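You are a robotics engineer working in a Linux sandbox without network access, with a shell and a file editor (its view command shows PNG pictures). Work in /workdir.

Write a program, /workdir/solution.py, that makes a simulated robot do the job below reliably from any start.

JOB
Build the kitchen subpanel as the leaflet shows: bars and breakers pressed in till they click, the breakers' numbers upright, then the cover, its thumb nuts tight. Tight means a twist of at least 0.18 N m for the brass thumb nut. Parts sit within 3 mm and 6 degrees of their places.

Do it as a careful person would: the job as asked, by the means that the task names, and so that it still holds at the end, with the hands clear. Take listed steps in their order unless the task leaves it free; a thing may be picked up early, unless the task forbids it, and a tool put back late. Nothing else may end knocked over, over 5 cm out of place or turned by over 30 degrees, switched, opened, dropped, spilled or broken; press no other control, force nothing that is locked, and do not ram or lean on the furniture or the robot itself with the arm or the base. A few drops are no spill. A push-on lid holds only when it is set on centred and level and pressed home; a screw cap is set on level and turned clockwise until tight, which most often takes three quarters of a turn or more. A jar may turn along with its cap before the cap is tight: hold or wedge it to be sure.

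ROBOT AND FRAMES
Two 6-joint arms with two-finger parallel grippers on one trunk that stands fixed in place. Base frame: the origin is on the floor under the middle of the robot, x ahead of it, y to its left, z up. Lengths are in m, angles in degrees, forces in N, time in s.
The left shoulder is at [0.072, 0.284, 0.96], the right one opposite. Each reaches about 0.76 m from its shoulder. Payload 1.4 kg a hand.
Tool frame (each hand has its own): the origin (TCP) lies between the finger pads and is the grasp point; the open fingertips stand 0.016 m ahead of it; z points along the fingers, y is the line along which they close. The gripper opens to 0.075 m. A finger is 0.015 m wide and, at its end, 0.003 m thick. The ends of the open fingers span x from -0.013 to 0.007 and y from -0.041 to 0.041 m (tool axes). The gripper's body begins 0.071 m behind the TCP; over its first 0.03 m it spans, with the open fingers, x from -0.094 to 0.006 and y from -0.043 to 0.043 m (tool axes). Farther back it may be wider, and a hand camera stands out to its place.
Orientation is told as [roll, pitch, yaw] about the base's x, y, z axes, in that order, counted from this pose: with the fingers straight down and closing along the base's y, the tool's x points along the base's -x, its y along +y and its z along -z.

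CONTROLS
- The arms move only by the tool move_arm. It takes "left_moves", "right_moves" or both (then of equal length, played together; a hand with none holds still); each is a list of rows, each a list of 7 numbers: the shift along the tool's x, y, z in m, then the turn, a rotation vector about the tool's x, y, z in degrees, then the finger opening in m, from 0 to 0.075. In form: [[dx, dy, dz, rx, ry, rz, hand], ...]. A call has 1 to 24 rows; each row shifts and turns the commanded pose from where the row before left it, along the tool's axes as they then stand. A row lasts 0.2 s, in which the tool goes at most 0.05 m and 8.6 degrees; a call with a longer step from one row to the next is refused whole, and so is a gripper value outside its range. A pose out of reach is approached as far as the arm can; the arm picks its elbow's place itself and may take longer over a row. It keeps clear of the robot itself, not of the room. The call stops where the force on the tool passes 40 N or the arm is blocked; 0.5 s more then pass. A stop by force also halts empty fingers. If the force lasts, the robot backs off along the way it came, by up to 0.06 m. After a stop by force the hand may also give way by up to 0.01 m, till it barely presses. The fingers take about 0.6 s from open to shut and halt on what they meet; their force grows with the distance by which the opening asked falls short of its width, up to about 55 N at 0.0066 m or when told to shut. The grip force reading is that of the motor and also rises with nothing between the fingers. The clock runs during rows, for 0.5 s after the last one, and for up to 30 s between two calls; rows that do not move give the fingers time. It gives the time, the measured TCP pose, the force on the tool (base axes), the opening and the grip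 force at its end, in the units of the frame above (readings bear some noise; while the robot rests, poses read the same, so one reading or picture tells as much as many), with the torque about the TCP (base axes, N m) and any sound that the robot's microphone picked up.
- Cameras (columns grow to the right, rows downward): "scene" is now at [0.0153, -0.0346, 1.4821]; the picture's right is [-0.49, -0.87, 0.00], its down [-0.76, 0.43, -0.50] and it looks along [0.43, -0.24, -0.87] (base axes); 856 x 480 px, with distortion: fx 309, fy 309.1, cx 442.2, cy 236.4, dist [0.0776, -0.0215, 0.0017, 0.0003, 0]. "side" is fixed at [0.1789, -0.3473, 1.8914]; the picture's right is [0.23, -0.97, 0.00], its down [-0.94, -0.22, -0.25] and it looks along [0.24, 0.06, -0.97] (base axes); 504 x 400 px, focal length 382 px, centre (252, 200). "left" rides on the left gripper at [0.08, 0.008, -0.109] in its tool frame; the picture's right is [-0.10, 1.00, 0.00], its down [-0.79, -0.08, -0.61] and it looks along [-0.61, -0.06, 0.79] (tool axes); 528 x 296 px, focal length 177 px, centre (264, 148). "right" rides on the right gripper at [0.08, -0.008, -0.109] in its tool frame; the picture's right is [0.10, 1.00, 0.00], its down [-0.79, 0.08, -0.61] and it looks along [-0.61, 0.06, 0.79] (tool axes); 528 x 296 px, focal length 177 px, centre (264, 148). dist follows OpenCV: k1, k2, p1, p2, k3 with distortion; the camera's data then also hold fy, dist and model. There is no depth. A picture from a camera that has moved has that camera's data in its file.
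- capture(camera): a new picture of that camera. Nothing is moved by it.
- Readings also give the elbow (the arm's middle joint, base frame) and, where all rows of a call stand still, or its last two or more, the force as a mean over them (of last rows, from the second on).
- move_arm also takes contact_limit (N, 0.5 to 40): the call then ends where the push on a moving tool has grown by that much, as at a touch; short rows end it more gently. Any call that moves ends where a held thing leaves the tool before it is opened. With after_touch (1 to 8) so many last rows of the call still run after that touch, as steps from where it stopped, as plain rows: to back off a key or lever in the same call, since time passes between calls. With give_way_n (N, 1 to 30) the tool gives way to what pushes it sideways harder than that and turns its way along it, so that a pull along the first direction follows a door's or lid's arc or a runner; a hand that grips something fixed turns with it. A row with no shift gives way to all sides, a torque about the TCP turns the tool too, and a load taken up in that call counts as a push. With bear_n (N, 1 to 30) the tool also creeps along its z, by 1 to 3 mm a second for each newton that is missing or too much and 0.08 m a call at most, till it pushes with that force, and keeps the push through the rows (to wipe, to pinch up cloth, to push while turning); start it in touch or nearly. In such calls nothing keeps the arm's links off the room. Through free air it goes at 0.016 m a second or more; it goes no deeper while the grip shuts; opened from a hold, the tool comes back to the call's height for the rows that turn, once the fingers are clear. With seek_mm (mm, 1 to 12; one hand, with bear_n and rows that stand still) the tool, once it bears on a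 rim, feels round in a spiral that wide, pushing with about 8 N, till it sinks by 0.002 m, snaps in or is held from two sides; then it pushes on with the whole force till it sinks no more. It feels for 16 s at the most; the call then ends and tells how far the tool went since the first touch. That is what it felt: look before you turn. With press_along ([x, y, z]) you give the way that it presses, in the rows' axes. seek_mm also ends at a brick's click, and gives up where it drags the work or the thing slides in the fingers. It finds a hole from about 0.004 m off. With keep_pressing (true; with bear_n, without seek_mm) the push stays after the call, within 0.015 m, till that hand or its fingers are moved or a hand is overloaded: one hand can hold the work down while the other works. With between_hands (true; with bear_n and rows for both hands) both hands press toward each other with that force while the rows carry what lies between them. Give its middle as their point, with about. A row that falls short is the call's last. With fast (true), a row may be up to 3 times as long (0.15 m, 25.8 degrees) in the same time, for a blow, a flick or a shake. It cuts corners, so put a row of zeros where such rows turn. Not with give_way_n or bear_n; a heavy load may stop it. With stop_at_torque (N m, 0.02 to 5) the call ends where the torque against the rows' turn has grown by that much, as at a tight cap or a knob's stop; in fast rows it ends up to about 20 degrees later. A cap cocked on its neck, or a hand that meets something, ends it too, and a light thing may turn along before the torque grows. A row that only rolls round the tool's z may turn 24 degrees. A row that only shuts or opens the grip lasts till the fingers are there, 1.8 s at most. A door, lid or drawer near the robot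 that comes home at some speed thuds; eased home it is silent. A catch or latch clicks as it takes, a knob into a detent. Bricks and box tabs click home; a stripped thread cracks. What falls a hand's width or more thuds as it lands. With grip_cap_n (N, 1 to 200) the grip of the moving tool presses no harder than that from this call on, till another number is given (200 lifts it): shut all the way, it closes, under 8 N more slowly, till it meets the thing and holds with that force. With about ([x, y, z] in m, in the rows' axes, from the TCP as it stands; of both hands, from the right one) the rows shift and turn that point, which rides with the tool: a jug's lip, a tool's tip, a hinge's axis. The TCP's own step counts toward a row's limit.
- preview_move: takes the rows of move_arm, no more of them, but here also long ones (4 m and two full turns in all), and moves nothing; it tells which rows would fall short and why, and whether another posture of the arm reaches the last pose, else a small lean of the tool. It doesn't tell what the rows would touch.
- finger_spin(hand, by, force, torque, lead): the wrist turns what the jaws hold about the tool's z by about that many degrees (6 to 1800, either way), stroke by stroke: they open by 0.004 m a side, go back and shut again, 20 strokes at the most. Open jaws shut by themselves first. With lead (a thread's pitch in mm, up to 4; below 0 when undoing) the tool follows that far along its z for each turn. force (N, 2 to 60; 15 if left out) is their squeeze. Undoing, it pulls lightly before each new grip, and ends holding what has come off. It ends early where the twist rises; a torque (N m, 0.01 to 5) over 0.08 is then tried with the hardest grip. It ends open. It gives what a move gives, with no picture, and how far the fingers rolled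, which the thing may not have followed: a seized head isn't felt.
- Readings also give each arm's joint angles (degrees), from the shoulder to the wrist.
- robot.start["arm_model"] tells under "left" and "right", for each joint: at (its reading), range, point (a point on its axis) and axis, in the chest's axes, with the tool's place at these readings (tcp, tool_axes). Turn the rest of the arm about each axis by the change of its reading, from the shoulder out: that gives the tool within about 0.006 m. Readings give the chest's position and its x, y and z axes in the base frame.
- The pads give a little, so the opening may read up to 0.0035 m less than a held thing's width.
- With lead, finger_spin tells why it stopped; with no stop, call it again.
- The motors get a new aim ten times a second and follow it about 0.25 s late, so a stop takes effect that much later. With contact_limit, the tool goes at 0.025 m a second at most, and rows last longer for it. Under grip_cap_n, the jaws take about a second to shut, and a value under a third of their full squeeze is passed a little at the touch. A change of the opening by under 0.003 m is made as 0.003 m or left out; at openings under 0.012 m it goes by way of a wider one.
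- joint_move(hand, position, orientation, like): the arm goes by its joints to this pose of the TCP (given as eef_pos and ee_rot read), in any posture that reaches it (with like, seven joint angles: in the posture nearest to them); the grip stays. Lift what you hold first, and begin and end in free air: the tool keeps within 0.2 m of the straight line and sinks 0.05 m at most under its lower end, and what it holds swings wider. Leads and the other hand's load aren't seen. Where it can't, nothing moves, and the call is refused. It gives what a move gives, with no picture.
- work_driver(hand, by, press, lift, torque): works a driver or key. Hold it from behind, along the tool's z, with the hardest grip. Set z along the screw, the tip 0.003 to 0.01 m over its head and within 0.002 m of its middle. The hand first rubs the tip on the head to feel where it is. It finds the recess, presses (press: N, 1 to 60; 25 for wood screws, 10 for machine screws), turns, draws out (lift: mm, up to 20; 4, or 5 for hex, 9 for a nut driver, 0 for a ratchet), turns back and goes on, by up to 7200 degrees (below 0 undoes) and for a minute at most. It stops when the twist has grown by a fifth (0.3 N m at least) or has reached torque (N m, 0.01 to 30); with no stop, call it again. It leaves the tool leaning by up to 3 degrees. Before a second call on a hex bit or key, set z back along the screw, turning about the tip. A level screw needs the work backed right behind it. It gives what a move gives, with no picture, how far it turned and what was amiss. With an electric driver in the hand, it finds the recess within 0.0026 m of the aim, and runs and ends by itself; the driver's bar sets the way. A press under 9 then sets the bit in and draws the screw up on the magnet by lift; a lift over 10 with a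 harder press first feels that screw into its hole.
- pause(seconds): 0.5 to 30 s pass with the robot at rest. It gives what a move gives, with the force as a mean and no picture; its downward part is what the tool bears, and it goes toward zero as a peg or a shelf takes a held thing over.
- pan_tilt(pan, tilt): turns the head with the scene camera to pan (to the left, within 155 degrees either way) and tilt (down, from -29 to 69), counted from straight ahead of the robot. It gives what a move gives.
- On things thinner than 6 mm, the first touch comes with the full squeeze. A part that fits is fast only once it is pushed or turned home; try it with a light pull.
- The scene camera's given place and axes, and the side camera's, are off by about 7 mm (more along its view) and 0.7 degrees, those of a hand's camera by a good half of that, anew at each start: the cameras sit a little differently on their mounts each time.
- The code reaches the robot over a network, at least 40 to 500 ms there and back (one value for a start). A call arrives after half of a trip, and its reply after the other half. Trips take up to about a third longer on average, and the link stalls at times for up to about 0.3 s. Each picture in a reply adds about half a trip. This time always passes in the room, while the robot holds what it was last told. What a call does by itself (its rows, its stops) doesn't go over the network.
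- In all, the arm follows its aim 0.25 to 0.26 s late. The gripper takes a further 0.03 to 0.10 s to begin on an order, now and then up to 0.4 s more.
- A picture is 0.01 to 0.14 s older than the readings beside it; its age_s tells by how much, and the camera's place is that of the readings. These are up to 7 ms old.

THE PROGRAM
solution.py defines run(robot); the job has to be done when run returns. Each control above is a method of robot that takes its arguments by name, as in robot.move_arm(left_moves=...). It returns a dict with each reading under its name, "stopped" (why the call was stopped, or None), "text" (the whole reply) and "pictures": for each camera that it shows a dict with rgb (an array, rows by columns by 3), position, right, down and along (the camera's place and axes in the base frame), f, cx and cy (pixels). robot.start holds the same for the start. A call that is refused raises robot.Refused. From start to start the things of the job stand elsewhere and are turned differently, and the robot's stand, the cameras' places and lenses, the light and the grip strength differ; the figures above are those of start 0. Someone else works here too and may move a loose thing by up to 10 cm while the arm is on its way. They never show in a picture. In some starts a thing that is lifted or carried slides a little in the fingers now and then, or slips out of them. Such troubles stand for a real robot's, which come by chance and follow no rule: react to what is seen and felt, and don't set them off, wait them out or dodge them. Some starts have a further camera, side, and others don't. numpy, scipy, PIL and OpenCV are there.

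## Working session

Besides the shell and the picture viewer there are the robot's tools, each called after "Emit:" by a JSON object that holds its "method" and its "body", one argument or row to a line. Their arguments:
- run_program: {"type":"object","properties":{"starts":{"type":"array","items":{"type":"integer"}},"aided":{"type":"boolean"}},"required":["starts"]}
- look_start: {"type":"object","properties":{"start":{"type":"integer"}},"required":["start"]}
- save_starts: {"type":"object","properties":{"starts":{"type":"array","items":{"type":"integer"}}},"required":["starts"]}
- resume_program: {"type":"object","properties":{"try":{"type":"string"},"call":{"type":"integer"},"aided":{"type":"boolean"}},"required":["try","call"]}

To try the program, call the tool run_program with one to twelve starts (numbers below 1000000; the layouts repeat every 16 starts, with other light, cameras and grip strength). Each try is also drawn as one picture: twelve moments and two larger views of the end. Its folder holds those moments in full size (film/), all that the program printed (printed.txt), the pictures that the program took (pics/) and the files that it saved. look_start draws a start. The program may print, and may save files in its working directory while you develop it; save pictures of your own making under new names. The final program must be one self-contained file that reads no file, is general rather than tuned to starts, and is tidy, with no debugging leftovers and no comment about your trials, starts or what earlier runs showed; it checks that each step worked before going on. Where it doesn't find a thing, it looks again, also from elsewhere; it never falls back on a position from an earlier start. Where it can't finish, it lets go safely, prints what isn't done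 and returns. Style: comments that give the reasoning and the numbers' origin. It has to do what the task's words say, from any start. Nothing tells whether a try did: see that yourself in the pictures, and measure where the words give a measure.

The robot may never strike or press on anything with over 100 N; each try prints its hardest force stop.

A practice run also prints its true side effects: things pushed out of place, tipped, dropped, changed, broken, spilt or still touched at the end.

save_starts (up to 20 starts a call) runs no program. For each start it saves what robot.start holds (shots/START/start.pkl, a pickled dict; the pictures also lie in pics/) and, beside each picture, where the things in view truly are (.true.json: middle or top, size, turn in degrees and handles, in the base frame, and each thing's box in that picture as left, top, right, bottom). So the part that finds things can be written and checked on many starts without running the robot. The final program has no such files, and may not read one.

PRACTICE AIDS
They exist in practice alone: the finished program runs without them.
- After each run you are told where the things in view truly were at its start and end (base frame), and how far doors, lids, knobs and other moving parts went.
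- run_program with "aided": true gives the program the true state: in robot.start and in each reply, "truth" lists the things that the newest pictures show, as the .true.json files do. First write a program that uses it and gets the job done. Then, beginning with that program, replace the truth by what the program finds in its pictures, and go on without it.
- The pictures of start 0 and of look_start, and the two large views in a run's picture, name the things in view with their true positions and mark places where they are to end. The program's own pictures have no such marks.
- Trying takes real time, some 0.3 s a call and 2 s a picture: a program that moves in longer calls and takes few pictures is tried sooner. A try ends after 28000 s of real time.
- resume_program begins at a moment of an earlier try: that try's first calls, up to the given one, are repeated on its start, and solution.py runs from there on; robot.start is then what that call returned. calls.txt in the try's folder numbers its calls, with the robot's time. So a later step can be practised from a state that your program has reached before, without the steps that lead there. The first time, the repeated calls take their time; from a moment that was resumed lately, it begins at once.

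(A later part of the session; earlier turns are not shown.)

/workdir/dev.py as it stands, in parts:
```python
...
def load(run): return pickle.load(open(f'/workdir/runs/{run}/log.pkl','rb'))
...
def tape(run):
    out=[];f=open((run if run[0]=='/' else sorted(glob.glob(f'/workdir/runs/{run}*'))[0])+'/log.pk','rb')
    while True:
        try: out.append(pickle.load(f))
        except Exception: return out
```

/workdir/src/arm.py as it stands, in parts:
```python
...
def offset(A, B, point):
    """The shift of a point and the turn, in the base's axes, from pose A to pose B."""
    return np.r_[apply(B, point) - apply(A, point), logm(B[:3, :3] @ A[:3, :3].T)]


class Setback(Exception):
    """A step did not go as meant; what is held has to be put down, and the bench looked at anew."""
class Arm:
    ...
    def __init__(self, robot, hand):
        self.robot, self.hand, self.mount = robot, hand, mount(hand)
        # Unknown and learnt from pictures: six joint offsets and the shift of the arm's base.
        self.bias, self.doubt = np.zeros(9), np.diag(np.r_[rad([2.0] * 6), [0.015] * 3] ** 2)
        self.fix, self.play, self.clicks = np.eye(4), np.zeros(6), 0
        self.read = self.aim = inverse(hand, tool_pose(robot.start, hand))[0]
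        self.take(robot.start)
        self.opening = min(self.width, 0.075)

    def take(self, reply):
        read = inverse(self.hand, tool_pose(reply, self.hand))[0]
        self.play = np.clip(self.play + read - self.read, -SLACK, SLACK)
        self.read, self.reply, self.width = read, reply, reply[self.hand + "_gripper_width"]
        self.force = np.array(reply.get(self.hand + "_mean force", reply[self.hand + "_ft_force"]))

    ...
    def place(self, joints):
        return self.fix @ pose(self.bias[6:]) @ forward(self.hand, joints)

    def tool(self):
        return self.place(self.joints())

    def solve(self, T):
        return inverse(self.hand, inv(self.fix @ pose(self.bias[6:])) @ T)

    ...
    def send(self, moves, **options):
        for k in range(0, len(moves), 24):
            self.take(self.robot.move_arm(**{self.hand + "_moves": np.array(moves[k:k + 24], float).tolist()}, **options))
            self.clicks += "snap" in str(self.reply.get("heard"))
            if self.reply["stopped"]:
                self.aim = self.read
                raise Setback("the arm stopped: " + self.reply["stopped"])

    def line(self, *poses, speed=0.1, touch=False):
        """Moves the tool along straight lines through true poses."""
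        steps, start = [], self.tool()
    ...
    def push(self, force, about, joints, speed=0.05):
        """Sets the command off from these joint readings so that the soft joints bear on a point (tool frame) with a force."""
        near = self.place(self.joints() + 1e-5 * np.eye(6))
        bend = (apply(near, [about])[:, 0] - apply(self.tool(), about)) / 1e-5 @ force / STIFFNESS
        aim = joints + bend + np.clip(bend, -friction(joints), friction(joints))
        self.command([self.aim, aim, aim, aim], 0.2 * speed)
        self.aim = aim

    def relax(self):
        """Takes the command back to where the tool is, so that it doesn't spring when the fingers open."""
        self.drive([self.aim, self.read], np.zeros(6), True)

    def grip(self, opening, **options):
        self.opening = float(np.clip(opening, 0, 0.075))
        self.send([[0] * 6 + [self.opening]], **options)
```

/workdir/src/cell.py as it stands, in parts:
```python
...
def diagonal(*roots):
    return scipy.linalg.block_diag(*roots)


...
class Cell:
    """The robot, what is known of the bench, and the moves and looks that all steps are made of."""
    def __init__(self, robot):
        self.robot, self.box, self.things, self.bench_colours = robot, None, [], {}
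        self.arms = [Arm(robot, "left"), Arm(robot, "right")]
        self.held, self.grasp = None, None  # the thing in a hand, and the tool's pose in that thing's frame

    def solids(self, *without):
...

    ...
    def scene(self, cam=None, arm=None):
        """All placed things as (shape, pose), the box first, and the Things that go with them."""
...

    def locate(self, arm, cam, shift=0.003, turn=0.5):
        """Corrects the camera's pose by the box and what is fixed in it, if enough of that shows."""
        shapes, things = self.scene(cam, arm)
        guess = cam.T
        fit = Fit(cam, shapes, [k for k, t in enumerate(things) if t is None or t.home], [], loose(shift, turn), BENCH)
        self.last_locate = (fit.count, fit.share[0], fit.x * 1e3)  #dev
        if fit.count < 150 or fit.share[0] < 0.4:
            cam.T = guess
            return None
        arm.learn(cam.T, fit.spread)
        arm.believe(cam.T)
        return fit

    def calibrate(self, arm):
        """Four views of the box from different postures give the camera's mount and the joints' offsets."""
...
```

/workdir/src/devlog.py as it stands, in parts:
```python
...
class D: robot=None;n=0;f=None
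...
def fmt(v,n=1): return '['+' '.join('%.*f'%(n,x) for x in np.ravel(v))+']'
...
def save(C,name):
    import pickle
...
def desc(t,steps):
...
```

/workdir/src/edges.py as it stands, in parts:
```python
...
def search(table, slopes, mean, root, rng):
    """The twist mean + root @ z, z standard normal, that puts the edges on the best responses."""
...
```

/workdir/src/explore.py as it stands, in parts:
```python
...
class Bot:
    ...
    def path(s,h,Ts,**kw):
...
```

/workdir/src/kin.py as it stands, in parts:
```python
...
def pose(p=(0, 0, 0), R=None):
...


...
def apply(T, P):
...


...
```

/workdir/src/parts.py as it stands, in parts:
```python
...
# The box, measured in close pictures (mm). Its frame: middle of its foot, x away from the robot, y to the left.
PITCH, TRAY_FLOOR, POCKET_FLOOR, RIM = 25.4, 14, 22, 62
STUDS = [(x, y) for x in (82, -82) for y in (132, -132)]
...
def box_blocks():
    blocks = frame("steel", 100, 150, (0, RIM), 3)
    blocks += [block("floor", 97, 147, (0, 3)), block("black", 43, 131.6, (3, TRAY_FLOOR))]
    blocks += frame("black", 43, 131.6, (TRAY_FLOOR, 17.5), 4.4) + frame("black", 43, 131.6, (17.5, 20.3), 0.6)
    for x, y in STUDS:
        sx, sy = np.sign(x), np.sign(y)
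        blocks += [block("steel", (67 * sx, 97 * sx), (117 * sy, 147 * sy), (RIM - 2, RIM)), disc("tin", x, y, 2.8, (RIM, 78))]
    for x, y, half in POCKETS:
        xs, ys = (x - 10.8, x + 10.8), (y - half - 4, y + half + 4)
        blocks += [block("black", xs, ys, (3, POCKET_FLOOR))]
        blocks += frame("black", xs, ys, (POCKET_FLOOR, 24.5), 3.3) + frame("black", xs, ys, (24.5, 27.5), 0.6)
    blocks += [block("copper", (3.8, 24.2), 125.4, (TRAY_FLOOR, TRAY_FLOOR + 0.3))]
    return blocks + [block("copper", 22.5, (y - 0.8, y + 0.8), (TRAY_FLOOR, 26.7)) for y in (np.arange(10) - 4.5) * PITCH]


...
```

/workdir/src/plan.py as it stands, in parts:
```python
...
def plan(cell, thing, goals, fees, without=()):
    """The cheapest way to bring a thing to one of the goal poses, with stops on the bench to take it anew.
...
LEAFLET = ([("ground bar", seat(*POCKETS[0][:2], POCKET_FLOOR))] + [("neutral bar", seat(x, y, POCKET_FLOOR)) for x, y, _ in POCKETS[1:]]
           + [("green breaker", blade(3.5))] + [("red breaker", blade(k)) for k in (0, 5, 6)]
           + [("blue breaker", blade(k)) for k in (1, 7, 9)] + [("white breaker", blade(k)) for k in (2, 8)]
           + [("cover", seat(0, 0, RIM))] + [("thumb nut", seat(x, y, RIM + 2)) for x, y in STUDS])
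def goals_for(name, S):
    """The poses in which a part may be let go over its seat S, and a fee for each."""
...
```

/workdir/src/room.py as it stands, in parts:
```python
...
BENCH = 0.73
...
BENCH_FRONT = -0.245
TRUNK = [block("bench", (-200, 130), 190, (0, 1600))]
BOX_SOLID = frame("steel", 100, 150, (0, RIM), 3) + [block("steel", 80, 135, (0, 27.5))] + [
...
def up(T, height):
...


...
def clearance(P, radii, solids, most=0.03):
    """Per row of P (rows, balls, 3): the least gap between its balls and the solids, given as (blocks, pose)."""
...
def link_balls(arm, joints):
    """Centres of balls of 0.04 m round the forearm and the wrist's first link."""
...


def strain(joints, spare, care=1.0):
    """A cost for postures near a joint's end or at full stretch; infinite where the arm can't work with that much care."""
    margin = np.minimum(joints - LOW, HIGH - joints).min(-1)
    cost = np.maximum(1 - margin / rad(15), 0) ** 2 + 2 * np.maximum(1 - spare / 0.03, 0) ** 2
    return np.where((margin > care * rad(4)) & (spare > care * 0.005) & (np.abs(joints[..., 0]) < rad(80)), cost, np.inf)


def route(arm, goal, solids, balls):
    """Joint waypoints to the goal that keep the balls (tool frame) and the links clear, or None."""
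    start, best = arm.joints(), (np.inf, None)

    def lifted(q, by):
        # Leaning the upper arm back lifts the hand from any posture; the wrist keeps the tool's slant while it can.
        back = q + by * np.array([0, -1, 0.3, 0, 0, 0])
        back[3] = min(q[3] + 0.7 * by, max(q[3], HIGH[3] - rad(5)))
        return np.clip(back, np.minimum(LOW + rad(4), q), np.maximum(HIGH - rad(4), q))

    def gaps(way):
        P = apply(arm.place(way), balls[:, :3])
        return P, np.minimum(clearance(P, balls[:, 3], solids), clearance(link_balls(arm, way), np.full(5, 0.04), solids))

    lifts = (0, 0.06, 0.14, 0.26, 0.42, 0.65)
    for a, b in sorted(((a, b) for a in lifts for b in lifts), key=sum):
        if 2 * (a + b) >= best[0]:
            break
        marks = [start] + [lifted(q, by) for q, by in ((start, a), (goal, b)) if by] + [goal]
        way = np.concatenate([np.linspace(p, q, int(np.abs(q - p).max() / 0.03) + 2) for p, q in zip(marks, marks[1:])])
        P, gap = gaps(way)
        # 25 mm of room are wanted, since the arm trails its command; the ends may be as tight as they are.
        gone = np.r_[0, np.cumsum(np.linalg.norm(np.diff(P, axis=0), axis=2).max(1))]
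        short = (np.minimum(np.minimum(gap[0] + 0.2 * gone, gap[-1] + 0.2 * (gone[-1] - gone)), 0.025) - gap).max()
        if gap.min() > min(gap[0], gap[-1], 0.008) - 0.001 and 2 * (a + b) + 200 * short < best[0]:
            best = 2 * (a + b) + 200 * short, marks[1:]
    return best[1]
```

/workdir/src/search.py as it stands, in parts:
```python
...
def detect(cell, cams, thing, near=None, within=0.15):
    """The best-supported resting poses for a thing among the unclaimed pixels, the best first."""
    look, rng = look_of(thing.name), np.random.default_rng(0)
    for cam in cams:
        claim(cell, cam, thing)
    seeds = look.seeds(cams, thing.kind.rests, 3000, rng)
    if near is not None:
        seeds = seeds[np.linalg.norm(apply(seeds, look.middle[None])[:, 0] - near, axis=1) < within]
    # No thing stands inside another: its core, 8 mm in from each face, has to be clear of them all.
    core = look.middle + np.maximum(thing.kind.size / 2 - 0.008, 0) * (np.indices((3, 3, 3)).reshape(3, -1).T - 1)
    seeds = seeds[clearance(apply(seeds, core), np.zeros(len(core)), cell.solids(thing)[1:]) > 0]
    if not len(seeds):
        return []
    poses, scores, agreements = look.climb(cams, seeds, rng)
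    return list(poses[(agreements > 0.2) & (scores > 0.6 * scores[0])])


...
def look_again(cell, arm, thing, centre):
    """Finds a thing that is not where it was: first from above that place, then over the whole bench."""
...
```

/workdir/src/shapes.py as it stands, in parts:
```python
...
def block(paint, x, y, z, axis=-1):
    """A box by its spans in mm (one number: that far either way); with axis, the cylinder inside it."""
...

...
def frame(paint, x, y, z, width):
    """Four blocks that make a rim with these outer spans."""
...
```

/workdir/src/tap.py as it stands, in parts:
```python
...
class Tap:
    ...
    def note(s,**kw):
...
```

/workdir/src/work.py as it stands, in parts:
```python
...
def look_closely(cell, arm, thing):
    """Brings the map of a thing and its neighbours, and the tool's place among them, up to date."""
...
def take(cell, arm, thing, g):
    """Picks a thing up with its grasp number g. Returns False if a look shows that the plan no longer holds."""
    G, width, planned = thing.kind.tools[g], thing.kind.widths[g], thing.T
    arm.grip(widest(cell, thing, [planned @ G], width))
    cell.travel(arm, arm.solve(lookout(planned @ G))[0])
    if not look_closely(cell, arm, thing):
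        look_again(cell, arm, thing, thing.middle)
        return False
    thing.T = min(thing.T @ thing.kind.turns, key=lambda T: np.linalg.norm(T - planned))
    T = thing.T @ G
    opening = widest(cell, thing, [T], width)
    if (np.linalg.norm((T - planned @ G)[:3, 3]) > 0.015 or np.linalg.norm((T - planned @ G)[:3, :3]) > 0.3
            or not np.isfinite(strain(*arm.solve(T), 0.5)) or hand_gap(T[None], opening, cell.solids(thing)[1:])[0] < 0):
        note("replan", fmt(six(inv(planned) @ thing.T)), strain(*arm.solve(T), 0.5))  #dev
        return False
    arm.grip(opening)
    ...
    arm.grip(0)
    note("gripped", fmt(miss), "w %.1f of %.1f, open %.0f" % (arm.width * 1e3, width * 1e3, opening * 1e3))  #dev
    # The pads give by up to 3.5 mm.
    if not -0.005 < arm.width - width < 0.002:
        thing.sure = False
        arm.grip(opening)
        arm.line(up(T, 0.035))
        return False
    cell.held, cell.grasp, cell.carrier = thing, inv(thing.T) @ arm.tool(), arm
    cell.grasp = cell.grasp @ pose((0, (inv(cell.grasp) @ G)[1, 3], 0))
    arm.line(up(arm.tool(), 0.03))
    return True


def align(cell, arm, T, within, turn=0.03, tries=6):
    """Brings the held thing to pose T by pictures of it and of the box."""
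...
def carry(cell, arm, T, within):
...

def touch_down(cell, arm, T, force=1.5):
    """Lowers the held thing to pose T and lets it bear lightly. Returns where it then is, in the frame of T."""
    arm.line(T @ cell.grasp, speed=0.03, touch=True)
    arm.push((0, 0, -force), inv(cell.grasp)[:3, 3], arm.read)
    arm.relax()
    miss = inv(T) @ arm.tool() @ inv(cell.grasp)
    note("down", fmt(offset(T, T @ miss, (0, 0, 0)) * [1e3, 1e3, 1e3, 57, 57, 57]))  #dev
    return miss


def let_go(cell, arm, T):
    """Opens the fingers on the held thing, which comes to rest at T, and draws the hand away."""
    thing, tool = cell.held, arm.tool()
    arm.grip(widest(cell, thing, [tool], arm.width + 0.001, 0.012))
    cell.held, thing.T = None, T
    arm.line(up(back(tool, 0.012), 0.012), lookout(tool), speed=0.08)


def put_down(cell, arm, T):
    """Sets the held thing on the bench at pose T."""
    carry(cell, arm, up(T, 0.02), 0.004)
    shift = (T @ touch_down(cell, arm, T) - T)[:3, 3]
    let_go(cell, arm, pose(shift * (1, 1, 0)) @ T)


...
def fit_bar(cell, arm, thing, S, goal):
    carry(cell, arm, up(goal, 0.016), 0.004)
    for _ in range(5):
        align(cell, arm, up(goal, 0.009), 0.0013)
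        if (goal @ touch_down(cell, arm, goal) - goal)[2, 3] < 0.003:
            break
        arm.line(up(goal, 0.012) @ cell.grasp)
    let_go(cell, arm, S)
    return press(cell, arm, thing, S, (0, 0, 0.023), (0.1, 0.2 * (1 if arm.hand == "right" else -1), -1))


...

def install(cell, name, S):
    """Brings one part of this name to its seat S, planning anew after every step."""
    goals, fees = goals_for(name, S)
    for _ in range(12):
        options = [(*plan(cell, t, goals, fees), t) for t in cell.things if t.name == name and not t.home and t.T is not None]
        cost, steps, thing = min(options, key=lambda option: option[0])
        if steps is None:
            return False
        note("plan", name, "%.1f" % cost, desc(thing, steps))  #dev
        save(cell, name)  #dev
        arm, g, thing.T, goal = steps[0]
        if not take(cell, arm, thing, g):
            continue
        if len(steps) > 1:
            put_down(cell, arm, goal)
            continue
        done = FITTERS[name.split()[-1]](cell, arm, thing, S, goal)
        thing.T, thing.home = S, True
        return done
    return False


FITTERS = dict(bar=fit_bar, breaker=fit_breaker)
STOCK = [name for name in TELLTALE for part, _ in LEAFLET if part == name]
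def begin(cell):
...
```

View /workdir/v/a.png

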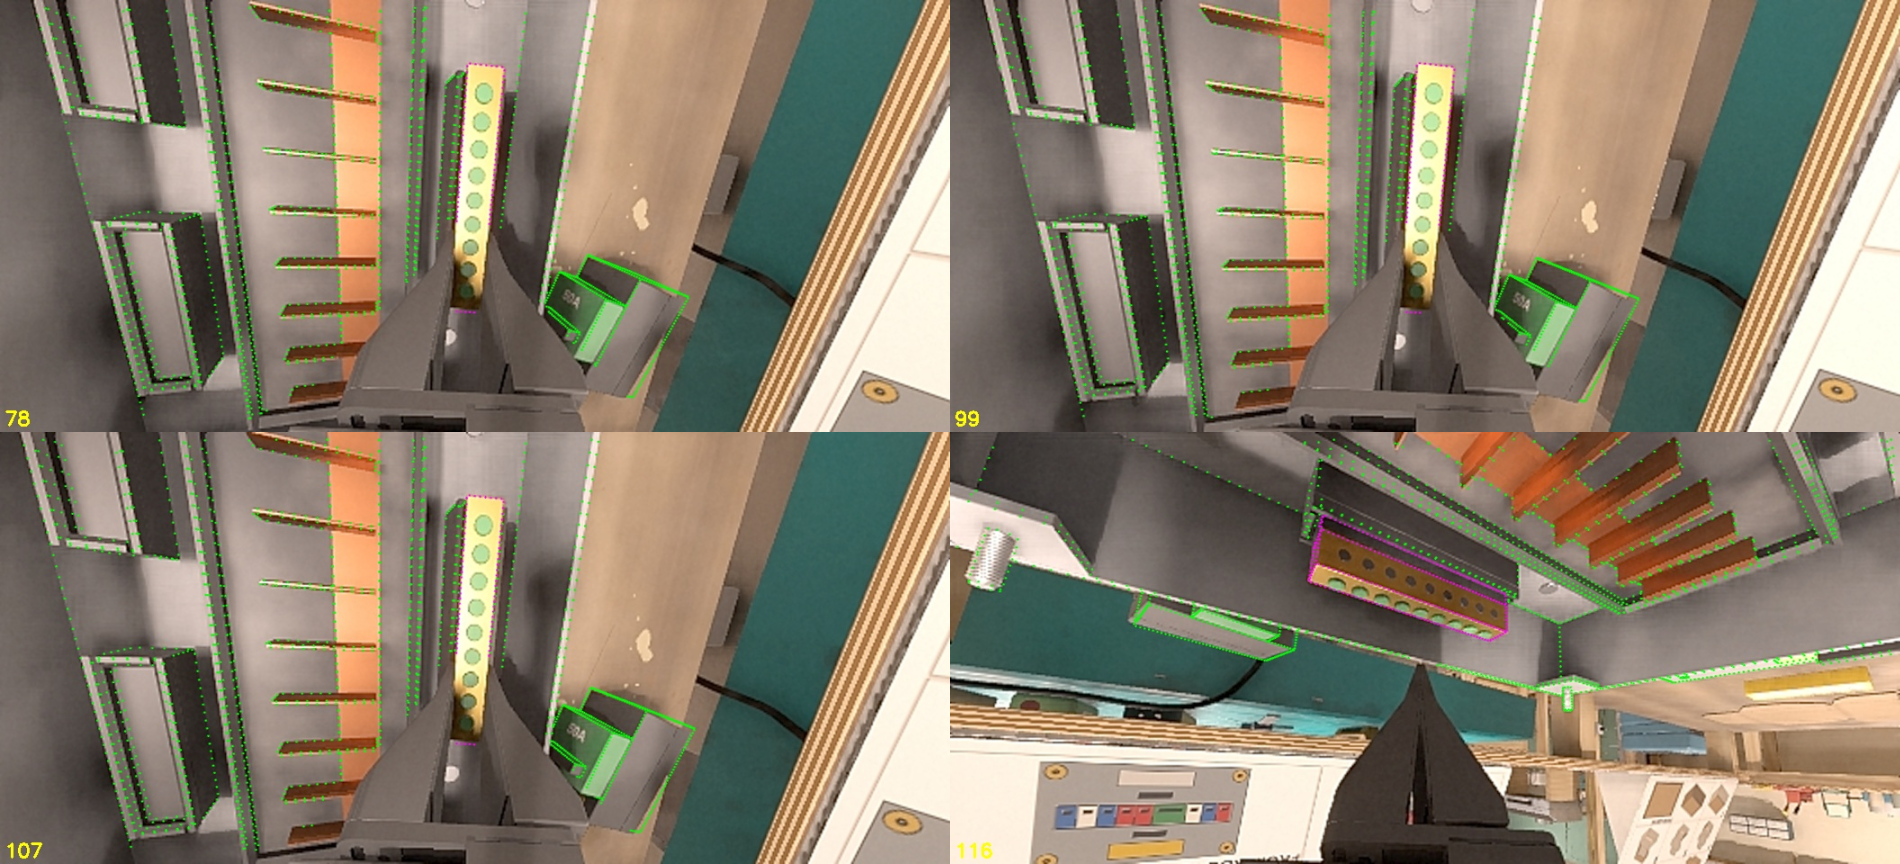

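```bash
cd /workdir && cat dev.py mont.py | head -60; python - <<'E'
import sys;sys.path[:0]=['/workdir/src','/workdir']
import dev,cv2,numpy as np
T=[e for e in dev.tape('022_start1') if e['call']=='capture']
print([e['n'] for e in T])
ims=[]
for n,box in ((116,(160,10,340,110)),(107,(200,10,380,170))):
    e=[e for e in T if e['n']==n][0];im=e['pic']['rgb'][box[1]:box[3],box[0]:box[2],::-1]
    im=cv2.resize(im,None,fx=5,fy=5,interpolation=cv2.INTER_CUBIC);im=(255*(im/255.)**.55).astype('uint8');ims.append(cv2.copyMakeBorder(im,0,800-im.shape[0],0,0,0))
cv2.imwrite('v/a.png',np.hstack(ims))
E
grep -h -A8 '"ground\|bar' shots/1/*scene*.true.json shots/1/pics/*scene*.true.json 2>/dev/null| head -40
```

```text
import sys,pickle,time
sys.path.insert(0,'/workdir/src')
from parts import *
from mont import mont
np.set_printoptions(precision=4,suppress=True,linewidth=170)
def load(run): return pickle.load(open(f'/workdir/runs/{run}/log.pkl','rb'))
def camof(e,grow=7):
    c=Camera(e['pic']);h=e['cam']
    if h in('left','right'):
        hide_gripper(c,mount(h),e['last'][h+'_gripper_width']);c.hidden=cv2.dilate(c.hidden,np.ones((grow,grow)))
    return c
def draw(c,e,s=2,crop=None,miss=None,g=.65,label=''):
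    l,t,r,b=crop or (0,0,c.w,c.h)
    im=cv2.resize(c.rgb[t:b,l:r,::-1],None,fx=s,fy=s,interpolation=cv2.INTER_CUBIC);im=(255*(im/255.)**g).astype('uint8')
    for i,u in enumerate(e.uv if e is not None else []):
        col=(0,255,0) if miss is None or miss[i] else (255,0,255)
        cv2.circle(im,tuple(((u-(l,t)+.5)*s*8-4).round().astype(int)),6,col,-1,cv2.LINE_AA,3)
    cv2.putText(im,label,(5,im.shape[0]-8),0,.6,(0,255,255),2)
    return im
def good(f): return (np.abs(f.miss)<1)&(f.weight>.15)
def refine(make,G,views,fixed=(),rounds=4,step=.003,prior=2.,reach=2.5,others=None):
    """views: list of [cam,T] ; make(G)->blocks ; adjusts params and camera poses"""
    keys=[k for k in G if k not in fixed];G=dict(G)
    for it in range(rounds):
        B=make(G);S=Shape(B,step);d=[]
        for k in keys:
            B2=make({**G,k:G[k]+.01});d.append((np.array([b[0] for b in B2])-S.lo,np.array([b[1] for b in B2])-S.hi))
        H=np.eye(len(keys))/prior**2;g=np.zeros(len(keys));sh=[]
        for c,T in views:
            f=Fit(c,[(S,T)],[0],[],np.diag([.002]*3+[.01]*3),T[2,3]-.2 if others else .73,wide=False)
            if f.count<30: continue
            e=Edges(c,[(S,T)],[0],T[2,3]-.2 if others else .73);J=e.slopes([0]);off,cl=e.peaks(reach if it<rounds-2 else 1.5)
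            u=(e.P-S.lo[e.owner])/(S.hi-S.lo)[e.owner]
            Jp=np.stack([((a[e.owner]*(1-u)+b[e.owner]*u)*J[:,6:9]).sum(1)/.01 for a,b in d],1)
            w=cl/(1+(off/(1.5 if it<rounds-2 else .7))**2);Jc=J[:,:6]
            M=np.linalg.inv(Jc.T@(Jc*w[:,None])+np.eye(6)*1e2);X=Jp.T@(Jc*w[:,None])
            H+=Jp.T@(Jp*w[:,None])-X@M@X.T;g+=Jp.T@(w*off)-X@M@(Jc.T@(w*off));sh.append(f.share[0])
        dx=np.linalg.solve(H,g)
        for k,v in zip(keys,dx): G[k]=round(G[k]+float(v),2)
    print(np.mean(sh),G);print({k:round(float(s),2) for k,s in zip(keys,np.sqrt(np.diag(np.linalg.inv(H)))) if s>.15})
    return G
import glob
def runof(start,k=-1): return sorted(glob.glob(f'/workdir/runs/*_start{start}'))[k]
def tape(run):
    out=[];f=open((run if run[0]=='/' else sorted(glob.glob(f'/workdir/runs/{run}*'))[0])+'/log.pk','rb')
    while True:
        try: out.append(pickle.load(f))
        except Exception: return out
import sys,pickle,cv2,numpy as np
# mont.py run out scale cols prefix...
def mont(ims,cols):
    h=max(i.shape[0] for i in ims);w=max(i.shape[1] for i in ims)
    W=np.zeros((h*((len(ims)+cols-1)//cols),w*cols,3),np.uint8)
    for k,i in enumerate(ims): W[k//cols*h:k//cols*h+i.shape[0],k%cols*w:k%cols*w+i.shape[1]]=i
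    return W
if __name__=='__main__':
    L=pickle.load(open(sys.argv[1]+'/log.pkl','rb'));s=float(sys.argv[3]);ims=[]
    for k,e in enumerate(L):
        if any(e['tag'].startswith(p) or p==str(k) for p in sys.argv[5:]):
            im=cv2.resize(e['pic']['rgb'][...,::-1],None,fx=s,fy=s,interpolation=cv2.INTER_CUBIC)
[60, 70, 74, 78, 84, 91, 99, 107, 116, 130]
{"time_s": 0.0, "things": [{"name": "grey subpanel cover", "centre": [0.517, 0.306, 0.74], "size": [0.3, 0.2, 0.02], "yaw": 0.0, "tilt": 0, "foot_top_z": [0.73, 0.75], "box": [261, 177, 355, 277]}, {"name": "red breaker", "centre": [0.501, -0.222, 0.742], "size": [0.025, 0.076, 0.069], "yaw": 66.0, "tilt": 90, "foot_top_z": [0.73, 0.755], "box": [503, 204, 531, 236]}, {"name": "blue breaker", "centre": [0.47, -0.399, 0.742], "size": [0.025, 0.076, 0.069], "yaw": -66.0, "tilt": 90, "foot_top_z": [0.73, 0.755], "box": [581, 220, 612, 243]}, {"name": "white breaker", "centre": [0.616, -0.375, 0.742], "size": [0.025, 0.076, 0.069], "yaw": 147.0, "tilt": 90, "foot_top_z": [0.73, 0.755]}, {"name": "wide green breaker", "centre": [0.716, -0.079, 0.755], "size": [0.05, 0.076, 0.069], "yaw": -20.0, "tilt": 90, "foot_top_z": [0.73, 0.78], "box": [448, 138, 478, 166]}, {"name": "red breaker", "centre": [0.321, -0.164, 0.742], "size": [0.025, 0.076, 0.069], "yaw": -18.0, "tilt": 90, "foot_top_z": [0.73, 0.755], "box": [489, 266, 529, 303]}, {"name": "red breaker", "centre": [0.391, -0.27, 0.742], "size": [0.025, 0.076, 0.069], "yaw": 93.0, "tilt": 90, "foot_top_z": [0.73, 0.755], "box": [529, 243, 562, 277]}, {"name": "blue breaker", "centre": [0.38, -0.335, 0.764], "size": [0.025, 0.076, 0.069], "yaw": -88.0, "tilt": 0, "foot_top_z": [0.73, 0.799], "box": [565, 242, 591, 280]}, {"name": "white breaker", "centre": [0.355, -0.399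, 0.742], "size": [0.025, 0.076, 0.069], "yaw": -54.0, "tilt": 90, "foot_top_z": [0.73, 0.755], "box": [588, 251, 632, 289]}, {"name": "blue breaker", "centre": [0.669, -0.238, 0.742], "size": [0.025, 0.076, 0.069], "yaw": -77.0, "tilt": 90, "foot_top_z": [0.73, 0.755], "box": [507, 156, 528, 185]}, {"name": "short neutral bar", "centre": [0.351, 0.073, 0.737], "size": [0.07, 0.014, 0.024], "yaw": -62.0, "tilt": 90, "foot_top_z": [0.73, 0.744], "box": [388, 267, 420, 291]}, {"name": "short neutral bar", "centre": [0.425, -0.002, 0.737], "size": [0.07, 0.014, 0.024], "yaw": 92.0, "tilt": 90, "foot_top_z": [0.73, 0.744], "box": [422, 244, 450, 256]}, {"name": "long brass ground bar", "centre": [0.416, 0.106, 0.737], "size": [0.1, 0.014, 0.024], "yaw": 82.0, "tilt": 90, "foot_top_z": [0.73, 0.744], "box": [370, 247, 413, 262]}, {"name": "brass thumb nut", "centre": [0.32, 0.188, 0.738], "size": [0.026, 0.026, 0.015], "yaw": -46.0, "tilt": 0, "foot_top_z": [0.73, 0.745], "box": [347, 285, 359, 298]}, {"name": "brass thumb nut", "centre": [0.379, -0.026, 0.738], "size": [0.026, 0.026, 0.015], "yaw": 85.0, "tilt": 0, "foot_top_z": [0.73, 0.745], "box": [441, 260, 452, 272]}, {"name": "brass thumb nut", "centre": [0.418, -0.167, 0.738], "size": [0.026, 0.026, 0.015], "yaw": -94.0, "tilt": 0, "foot_top_z": [0.73, 0.745], "box": [497, 245, 508, 256]}]}
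```

View /workdir/v/a.png

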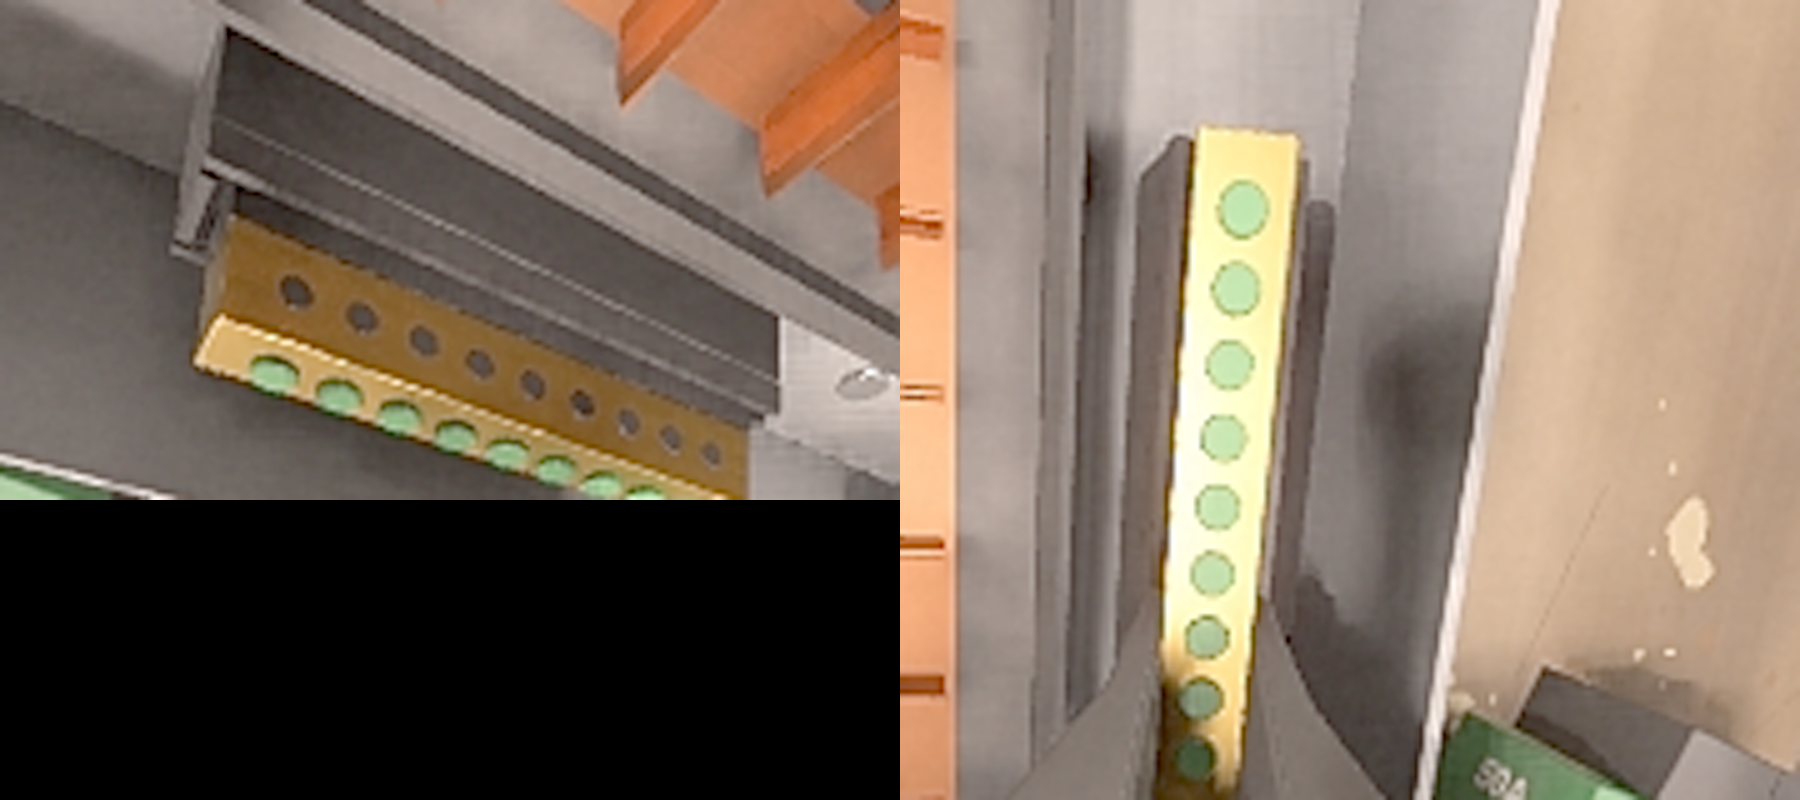

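```bash
cd /workdir && ls start0 start0/pics runs/022_start1; cat runs/022_start1/printed.txt | tail -5 | cut -c1-300; grep -ril "place" start0 | head; python - <<'E'
import json,glob
for f in glob.glob('shots/*/pics/*scene*.true.json')+glob.glob('shots/*/*scene*.true.json'):
    for t in json.load(open(f))['things']:
        if 'bar' in t['name'] and t['tilt']==0: print(f,t['centre'],t['size'],t['foot_top_z'])
E
```

```text
runs/022_start1:
c
calls.txt
film
film.png
log.pk
m
notes.txt
pics
printed.txt
solution.py

start0:
pics

start0/pics:
000_left.json
000_left.png
000_right.json
000_right.png
000_scene.json
000_scene.png
000_side.json
000_side.png
    ~~~~~~~~~~~^^^^^^^^^^^^^^^^^^^^^^^^^^^^^^^^^^^
  File "/workdir/src/cell.py", line 65, in travel
    raise Setback("no clear way for the arm")
arm.Setback: no clear way for the arm

shots/5/pics/000_scene.true.json [0.385, 0.091, 0.742] [0.07, 0.014, 0.024] [0.73, 0.754]
shots/5/pics/000_scene.true.json [0.4, -0.068, 0.742] [0.1, 0.014, 0.024] [0.73, 0.754]
shots/2/pics/000_scene.true.json [0.423, 0.13, 0.742] [0.07, 0.014, 0.024] [0.73, 0.754]
shots/2/pics/000_scene.true.json [0.4, 0.034, 0.742] [0.07, 0.014, 0.024] [0.73, 0.754]
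shots/2/pics/000_scene.true.json [0.403, -0.091, 0.742] [0.1, 0.014, 0.024] [0.73, 0.754]
shots/13/pics/000_scene.true.json [0.424, 0.104, 0.742] [0.07, 0.014, 0.024] [0.73, 0.754]
shots/13/pics/000_scene.true.json [0.331, 0.079, 0.742] [0.1, 0.014, 0.024] [0.73, 0.754]
shots/6/pics/000_scene.true.json [0.398, 0.106, 0.742] [0.07, 0.014, 0.024] [0.73, 0.754]
shots/14/pics/000_scene.true.json [0.47, 0.072, 0.742] [0.07, 0.014, 0.024] [0.73, 0.754]
shots/0/pics/000_scene.true.json [0.423, -0.206, 0.742] [0.07, 0.014, 0.024] [0.73, 0.754]
shots/10/pics/000_scene.true.json [0.414, 0.046, 0.742] [0.07, 0.014, 0.024] [0.73, 0.754]
shots/10/pics/000_scene.true.json [0.414, -0.174, 0.742] [0.1, 0.014, 0.024] [0.73, 0.754]
shots/15/pics/000_scene.true.json [0.413, 0.103, 0.742] [0.07, 0.014, 0.024] [0.73, 0.754]
shots/15/pics/000_scene.true.json [0.426, 0.017, 0.742] [0.07, 0.014, 0.024] [0.73, 0.754]
shots/12/pics/000_scene.true.json [0.412, -0.004, 0.742] [0.07, 0.014, 0.024] [0.73, 0.754]
shots/4/pics/000_scene.true.json [0.422, 0.063, 0.742] [0.07, 0.014, 0.024] [0.73, 0.754]
```

View /workdir/start0/pics/000_left.png

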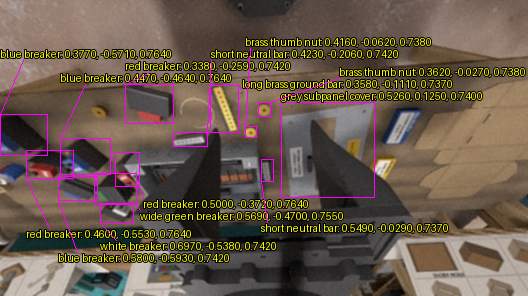

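```bash
cd /workdir && python - <<'E'
import re
s=open('src/parts.py').read()
s=s.replace("25.4, 14, 22, 62","25.4, 14, 24, 62").replace('''frame("black", xs, ys, (POCKET_FLOOR, 24.5), 3.3) + frame("black", xs, ys, (24.5, 27.5), 0.6)''','''frame("black", xs, ys, (POCKET_FLOOR, 24.6), 3.3) + frame("black", xs, ys, (24.6, 27.5), 0.6)''')
open('src/parts.py','w').write(s)
E
cat > t1.py <<'E'
import sys,os;os.environ['OPENBLAS_NUM_THREADS']='1';sys.path[:0]=['/workdir/src','/workdir']
from work import *
import pickle
C=pickle.load(open('runs/022_start1/c/126.cell','rb'))
name,S=LEAFLET[1];goals,fees=goals_for(name,C.box@S)
opts=[(*plan(C,t,goals,fees),t) for t in C.things if t.name==name]
c,steps,t=min(opts,key=lambda o:o[0]);print(c,desc(t,steps))
arm,g,A,B=steps[0];G=t.kind.tools[g]
q0=arm.solve(up(A@G,.03))[0];q1=arm.solve(up(B@G,.02))[0]
print(np.degrees(q0).round(),np.degrees(q1).round(),A[:3,3],B[:3,3])
arm.read=q0-arm.bias[:6];arm.play*=0;arm.width=.023;C.held,C.grasp=t,G
balls=C.balls(arm);S=C.solids()
for by in (0,.14,.26,.42,.65):
    def lifted(q):
        back = q + by * np.array([0, -1, 0.3, 0, 0, 0]);back[3] = min(q[3] + 0.7 * by, max(q[3], HIGH[3] - rad(5)));return np.clip(back, np.minimum(LOW + rad(4), q), np.maximum(HIGH - rad(4), q))
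    way=np.linspace(lifted(q0),lifted(q1),9);T=arm.place(way)
    print(by,fmt(T[:,2,3]*1e3-730,0),fmt(T[:,0,3]*1e3,0),fmt(clearance(apply(T,balls[:,:3]),balls[:,3],S)*1e3,0),fmt(clearance(link_balls(arm,way),np.full(5,.04),S)*1e3,0))
E
python t1.py
```

```text
5.579932 S[346 83]-lz40/50-E-lx50/40-U-lx10/10-U
[ -31.   22.   47. -106.  -19.  -25.] [-56.  60.  -8. -25.  44. -53.] [0.35643812 0.0889524  0.737     ] [0.37092391 0.10514635 0.765     ]
0 [47 28 15 8 8 15 27 44 63] [343 344 344 343 342 343 346 350 356] [30 3 -18 -23 -24 -24 -20 -2 20] [21 13 9 12 17 21 22 20 16]
0.14 [74 58 48 45 49 58 73 92 114] [329 332 333 333 333 336 340 346 352] [30 30 16 6 5 12 26 30 30] [28 21 7 -3 -4 2 5 6 4]
0.26 [94 81 75 74 81 93 111 132 156] [316 319 320 321 323 327 332 339 347] [30 30 30 30 30 30 30 30 30] [20 21 21 4 -10 -15 -11 -8 -7]
0.42 [117 109 106 110 120 136 158 183 209] [296 300 301 303 306 311 317 326 335] [30 30 30 30 30 30 30 30 30] [24 12 9 16 12 -7 -25 -28 -25]
0.65 [141 141 144 153 167 186 210 236 265] [264 271 276 282 288 295 304 314 325] [30 30 30 30 30 30 30 30 30] [22 13 12 -2 -8 -0 8 -3 -23]
```

```bash
cd /workdir && ls runs/022_start1/film; python -c "
import cv2
im=cv2.imread('runs/022_start1/film.png');print(im.shape)"
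```

```text
00_0s.png
01_26s.png
02_41s.png
03_62s.png
04_77s.png
05_99s.png
06_112s.png
07_137s.png
08_153s.png
09_182s.png
10_202s.png
11_236s.png
(1000, 1280, 3)
```

View /workdir/runs/022_start1/film.png

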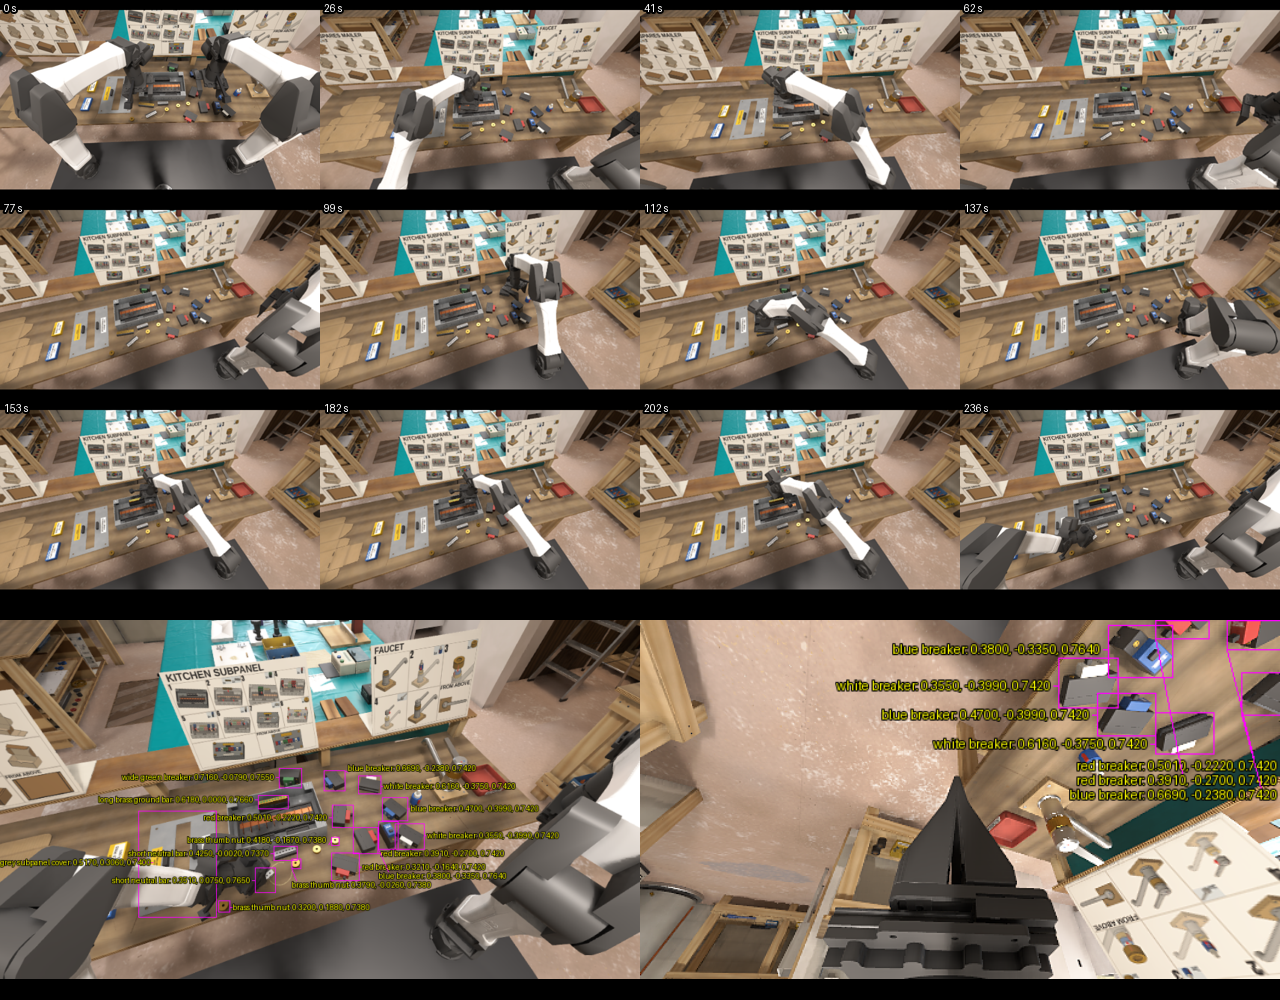

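```bash
cd /workdir && python - <<'E'
s=open('src/room.py').read()
s=s.replace('''TRUNK = [block("bench", (-200, 130), 190, (0, 1600))]''','''# The robot's own platform and mast, in the base frame.
TRUNK = [block("bench", (-200, 130), 400, (0, 950)), block("bench", (-100, 50), 50, (950, 1600))]''')
a=s.index('    def lifted(q, by):');b=s.index('    def gaps(way):')
s=s[:a]+'''    def lifted(q, height):
        """The posture straight above; drawn in where that is beyond the reach, and tilted where the wrist ends."""
        T, inward = up(arm.place(q), height), -np.array([np.cos(q[0]), np.sin(q[0]), 0])
        for _ in range(3):
            T = pose(inward * max(min(0.02, height / 4) - arm.solve(T)[1], 0)) @ T
        return np.clip(arm.solve(T)[0], np.minimum(LOW + rad(4), q), np.maximum(HIGH - rad(4), q))

'''+s[b:]
s=s.replace('''    lifts = (0, 0.06, 0.14, 0.26, 0.42, 0.65)
    for a, b in sorted(((a, b) for a in lifts for b in lifts), key=sum):
        if 2 * (a + b) >= best[0]:''','''    lifts = (0, 0.025, 0.05, 0.08, 0.12, 0.17, 0.25)
    for a, b in sorted(((a, b) for a in lifts for b in lifts), key=sum):
        if 5 * (a + b) >= best[0]:''').replace("2 * (a + b) + 200 * short","5 * (a + b) + 200 * short")
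s=s.replace("2 * np.maximum(1 - spare / 0.03, 0) ** 2","2 * np.maximum(1 - spare / 0.045, 0) ** 2")
open('src/room.py','w').write(s)

s=open('src/arm.py').read()
s=s.replace('''self.fix, self.play, self.clicks = np.eye(4), np.zeros(6), 0''','''self.fix, self.play, self.clicks = np.eye(4), np.zeros(6), 0
        self.load = 0.0  # the opening at which the fingers hold something''')
s=s.replace('''                raise Setback("the arm stopped: " + self.reply["stopped"])
''','''                raise Setback("the arm stopped: " + self.reply["stopped"])
            if self.width < self.load - 0.004:
                raise Setback("the fingers lost their hold")
''')
s=s.replace('''        self.opening = float(np.clip(opening, 0, 0.075))
        self.send([[0] * 6 + [self.opening]], **options)''','''        self.opening, self.load = float(np.clip(opening, 0, 0.075)), 0.0
        self.send([[0] * 6 + [self.opening]], **options)''')
open('src/arm.py','w').write(s)

s=open('src/cell.py').read()
a=s.index('        shapes, things = self.scene(cam, arm)\n        k, R, p = things.index(self.held)')
s=s[:a]+'''        shapes, things = self.scene(cam, arm)
        k, R, p, fits = things.index(self.held), self.grasp[:3, :3], apply(self.grasp, (0, 0, 0.008)), []
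        for slide in (1, 3, 6):
            shift, turn = R * (0.002 * slide, 0.0005, 0.002 * slide), R * rad([1, 4 * slide, 1])
            root = np.block([[shift, np.cross(p, turn.T).T], [np.zeros((3, 3)), turn]])
            fits.append(Fit(cam, shapes, [k], [k], diagonal(np.zeros((6, 0)), root), BENCH))
            if fits[-1].share[k] > 0.65:
                break
        fit = max(fits, key=lambda f: f.share[k] - 0.05 * fits.index(f))
        self.grasp = inv(fit.things[k][1]) @ cam.T @ inv(arm.mount)
        return fit
'''
s=s.replace("self.held, self.grasp = None, None  # the thing in a hand, and the tool's pose in that thing's frame","self.held, self.grasp = None, None  # the thing in a hand, and the tool's pose in that thing's frame\n        self.phantoms = []  # where a closer look showed that a thing is not")
open('src/cell.py','w').write(s)

s=open('src/search.py').read()
s=s.replace('''    if not len(seeds):
        return []
    poses, scores''','''    if near is None:
        for name, middle in cell.phantoms:
            seeds = seeds[(name != thing.name) | (np.linalg.norm(apply(seeds, look.middle[None])[:, 0] - middle, axis=1) > 0.025)]
    if not len(seeds):
        return []
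    poses, scores''')
open('src/search.py','w').write(s)

s=open('src/work.py').read()
s=s.replace('''    if not look_closely(cell, arm, thing):
        look_again''','''    if not look_closely(cell, arm, thing):
        cell.phantoms.append((thing.name, thing.middle))
        look_again''')
s=s.replace('''    cell.held, cell.grasp, cell.carrier = thing, inv(thing.T) @ arm.tool(), arm
''','''    cell.held, cell.grasp, arm.load = thing, inv(thing.T) @ arm.tool(), arm.width
''')
a=s.index('def touch_down');b=s.index('def let_go')
s=s[:a]+'''def touch_down(cell, arm, T, force):
    """Lowers the held thing to pose T and lets it bear with a force. Returns its shift and turn from T."""
    arm.line(T @ cell.grasp, speed=0.03, touch=True)
    pre = offset(T, arm.tool() @ inv(cell.grasp), (0, 0, 0))  #dev
    arm.push((0, 0, -force), inv(cell.grasp)[:3, 3], arm.solve(T @ cell.grasp)[0] - arm.bias[:6])
    miss = offset(T, arm.tool() @ inv(cell.grasp), (0, 0, 0))
    arm.relax()
    note("down", *(fmt(m * [1e3, 1e3, 1e3, 57, 57, 57]) for m in (pre, miss, offset(T, arm.tool() @ inv(cell.grasp), (0, 0, 0)))))  #dev
    return miss


'''+s[b:]
s=s.replace('''    shift = (T @ touch_down(cell, arm, T) - T)[:3, 3]
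    let_go(cell, arm, pose(shift * (1, 1, 0)) @ T)''','''    let_go(cell, arm, pose(touch_down(cell, arm, T, 1.0)[:3] * (1, 1, 0)) @ T)''')
s=s.replace('''    carry(cell, arm, up(goal, 0.016), 0.004)
    for _ in range(5):
        align(cell, arm, up(goal, 0.009), 0.0013)
        if (goal @ touch_down(cell, arm, goal) - goal)[2, 3] < 0.003:
            break
        arm.line(up(goal, 0.012) @ cell.grasp)''','''    carry(cell, arm, up(goal, 0.016), 0.004)
    for _ in range(4):
        align(cell, arm, up(goal, 0.009), 0.0015)
        # The pocket's funnel takes the bar from 3.2 mm off.
        if np.abs(touch_down(cell, arm, goal, 3.0)[:3]).max() < 0.0028:
            break
        arm.line(up(goal, 0.012) @ cell.grasp)''')
a=s.index('def install');b=s.index('FITTERS =')
s=s[:a]+'''def recover(cell, arm, origin):
    """Frees the hand after a setback: what it has lost is looked for, and what it holds goes back to its origin."""
    thing = cell.held
    if thing and arm.width < arm.load - 0.004:
        where, cell.held = arm.tool()[:3, 3], None
        thing.T, arm.load = None, 0.0
        arm.line(up(arm.tool(), 0.04))
        look_again(cell, arm, thing, where)
    else:
        arm.line(up(arm.tool(), 0.04))
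        if thing:
            put_down(cell, arm, origin)


def install(cell, name, S):
    """Brings one part of this name to its seat S, planning anew after every step."""
    goals, fees = goals_for(name, S)
    for _ in range(12):
        options = [(*plan(cell, t, goals, fees), t) for t in cell.things if t.name == name and not t.home and t.T is not None]
        cost, steps, thing = min(options, key=lambda option: option[0], default=(0, None, None))
        if steps is None:
            return False
        note("plan", name, "%.1f" % cost, desc(thing, steps))  #dev
        save(cell, name)  #dev
        arm, g, thing.T, goal = steps[0]
        try:
            if take(cell, arm, thing, g):
                origin = thing.T
                if len(steps) > 1:
                    put_down(cell, arm, goal)
                elif FITTERS[name.split()[-1]](cell, arm, thing, S, goal):
                    thing.T, thing.home = S, True
                    return True
                else:
                    return False
        except Setback as setback:
            note("SETBACK", name, setback, loud=True)  #dev
            recover(cell, arm, steps[0][2])
    return False


'''+s[b:]
open('src/work.py','w').write(s)
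E
python t1.py | head -3; cat > sol_main.py <<'E'
import sys,os,pickle,traceback
os.environ['OPENBLAS_NUM_THREADS']='1'
sys.path[:0]=['/workdir/src','/workdir']
from work import *
from tap import Tap
def run(robot):
    cv2.setNumThreads(1)
    D.robot=robot=Tap(robot);C=Cell(robot)
    begin(C)
    note('missing',[t.name for t in C.things if t.T is None],loud=True)
    try:
        for name,S in LEAFLET[:12]:
            if not install(C,name,C.box@S): note(name,'FAILED',loud=True)
    except Exception: note(traceback.format_exc()[-500:],loud=True)
E
cp sol_main.py solution.py
```

```text
4.081794 S[346 83]-ly40/50-U-lx20/20-U
[-60.  41.  27. -69.  40. -91.] [-49.  33.  33. -78.  49.  73.] [0.35643812 0.0889524  0.737     ] [0.36096462 0.11089635 0.73      ]
0 [49 53 54 51 46 41 37 36 40] [339 337 333 327 324 323 327 337 351] [30 26 19 10 2 -2 -1 6 20] [30 30 30 30 30 30 30 30 30]
```

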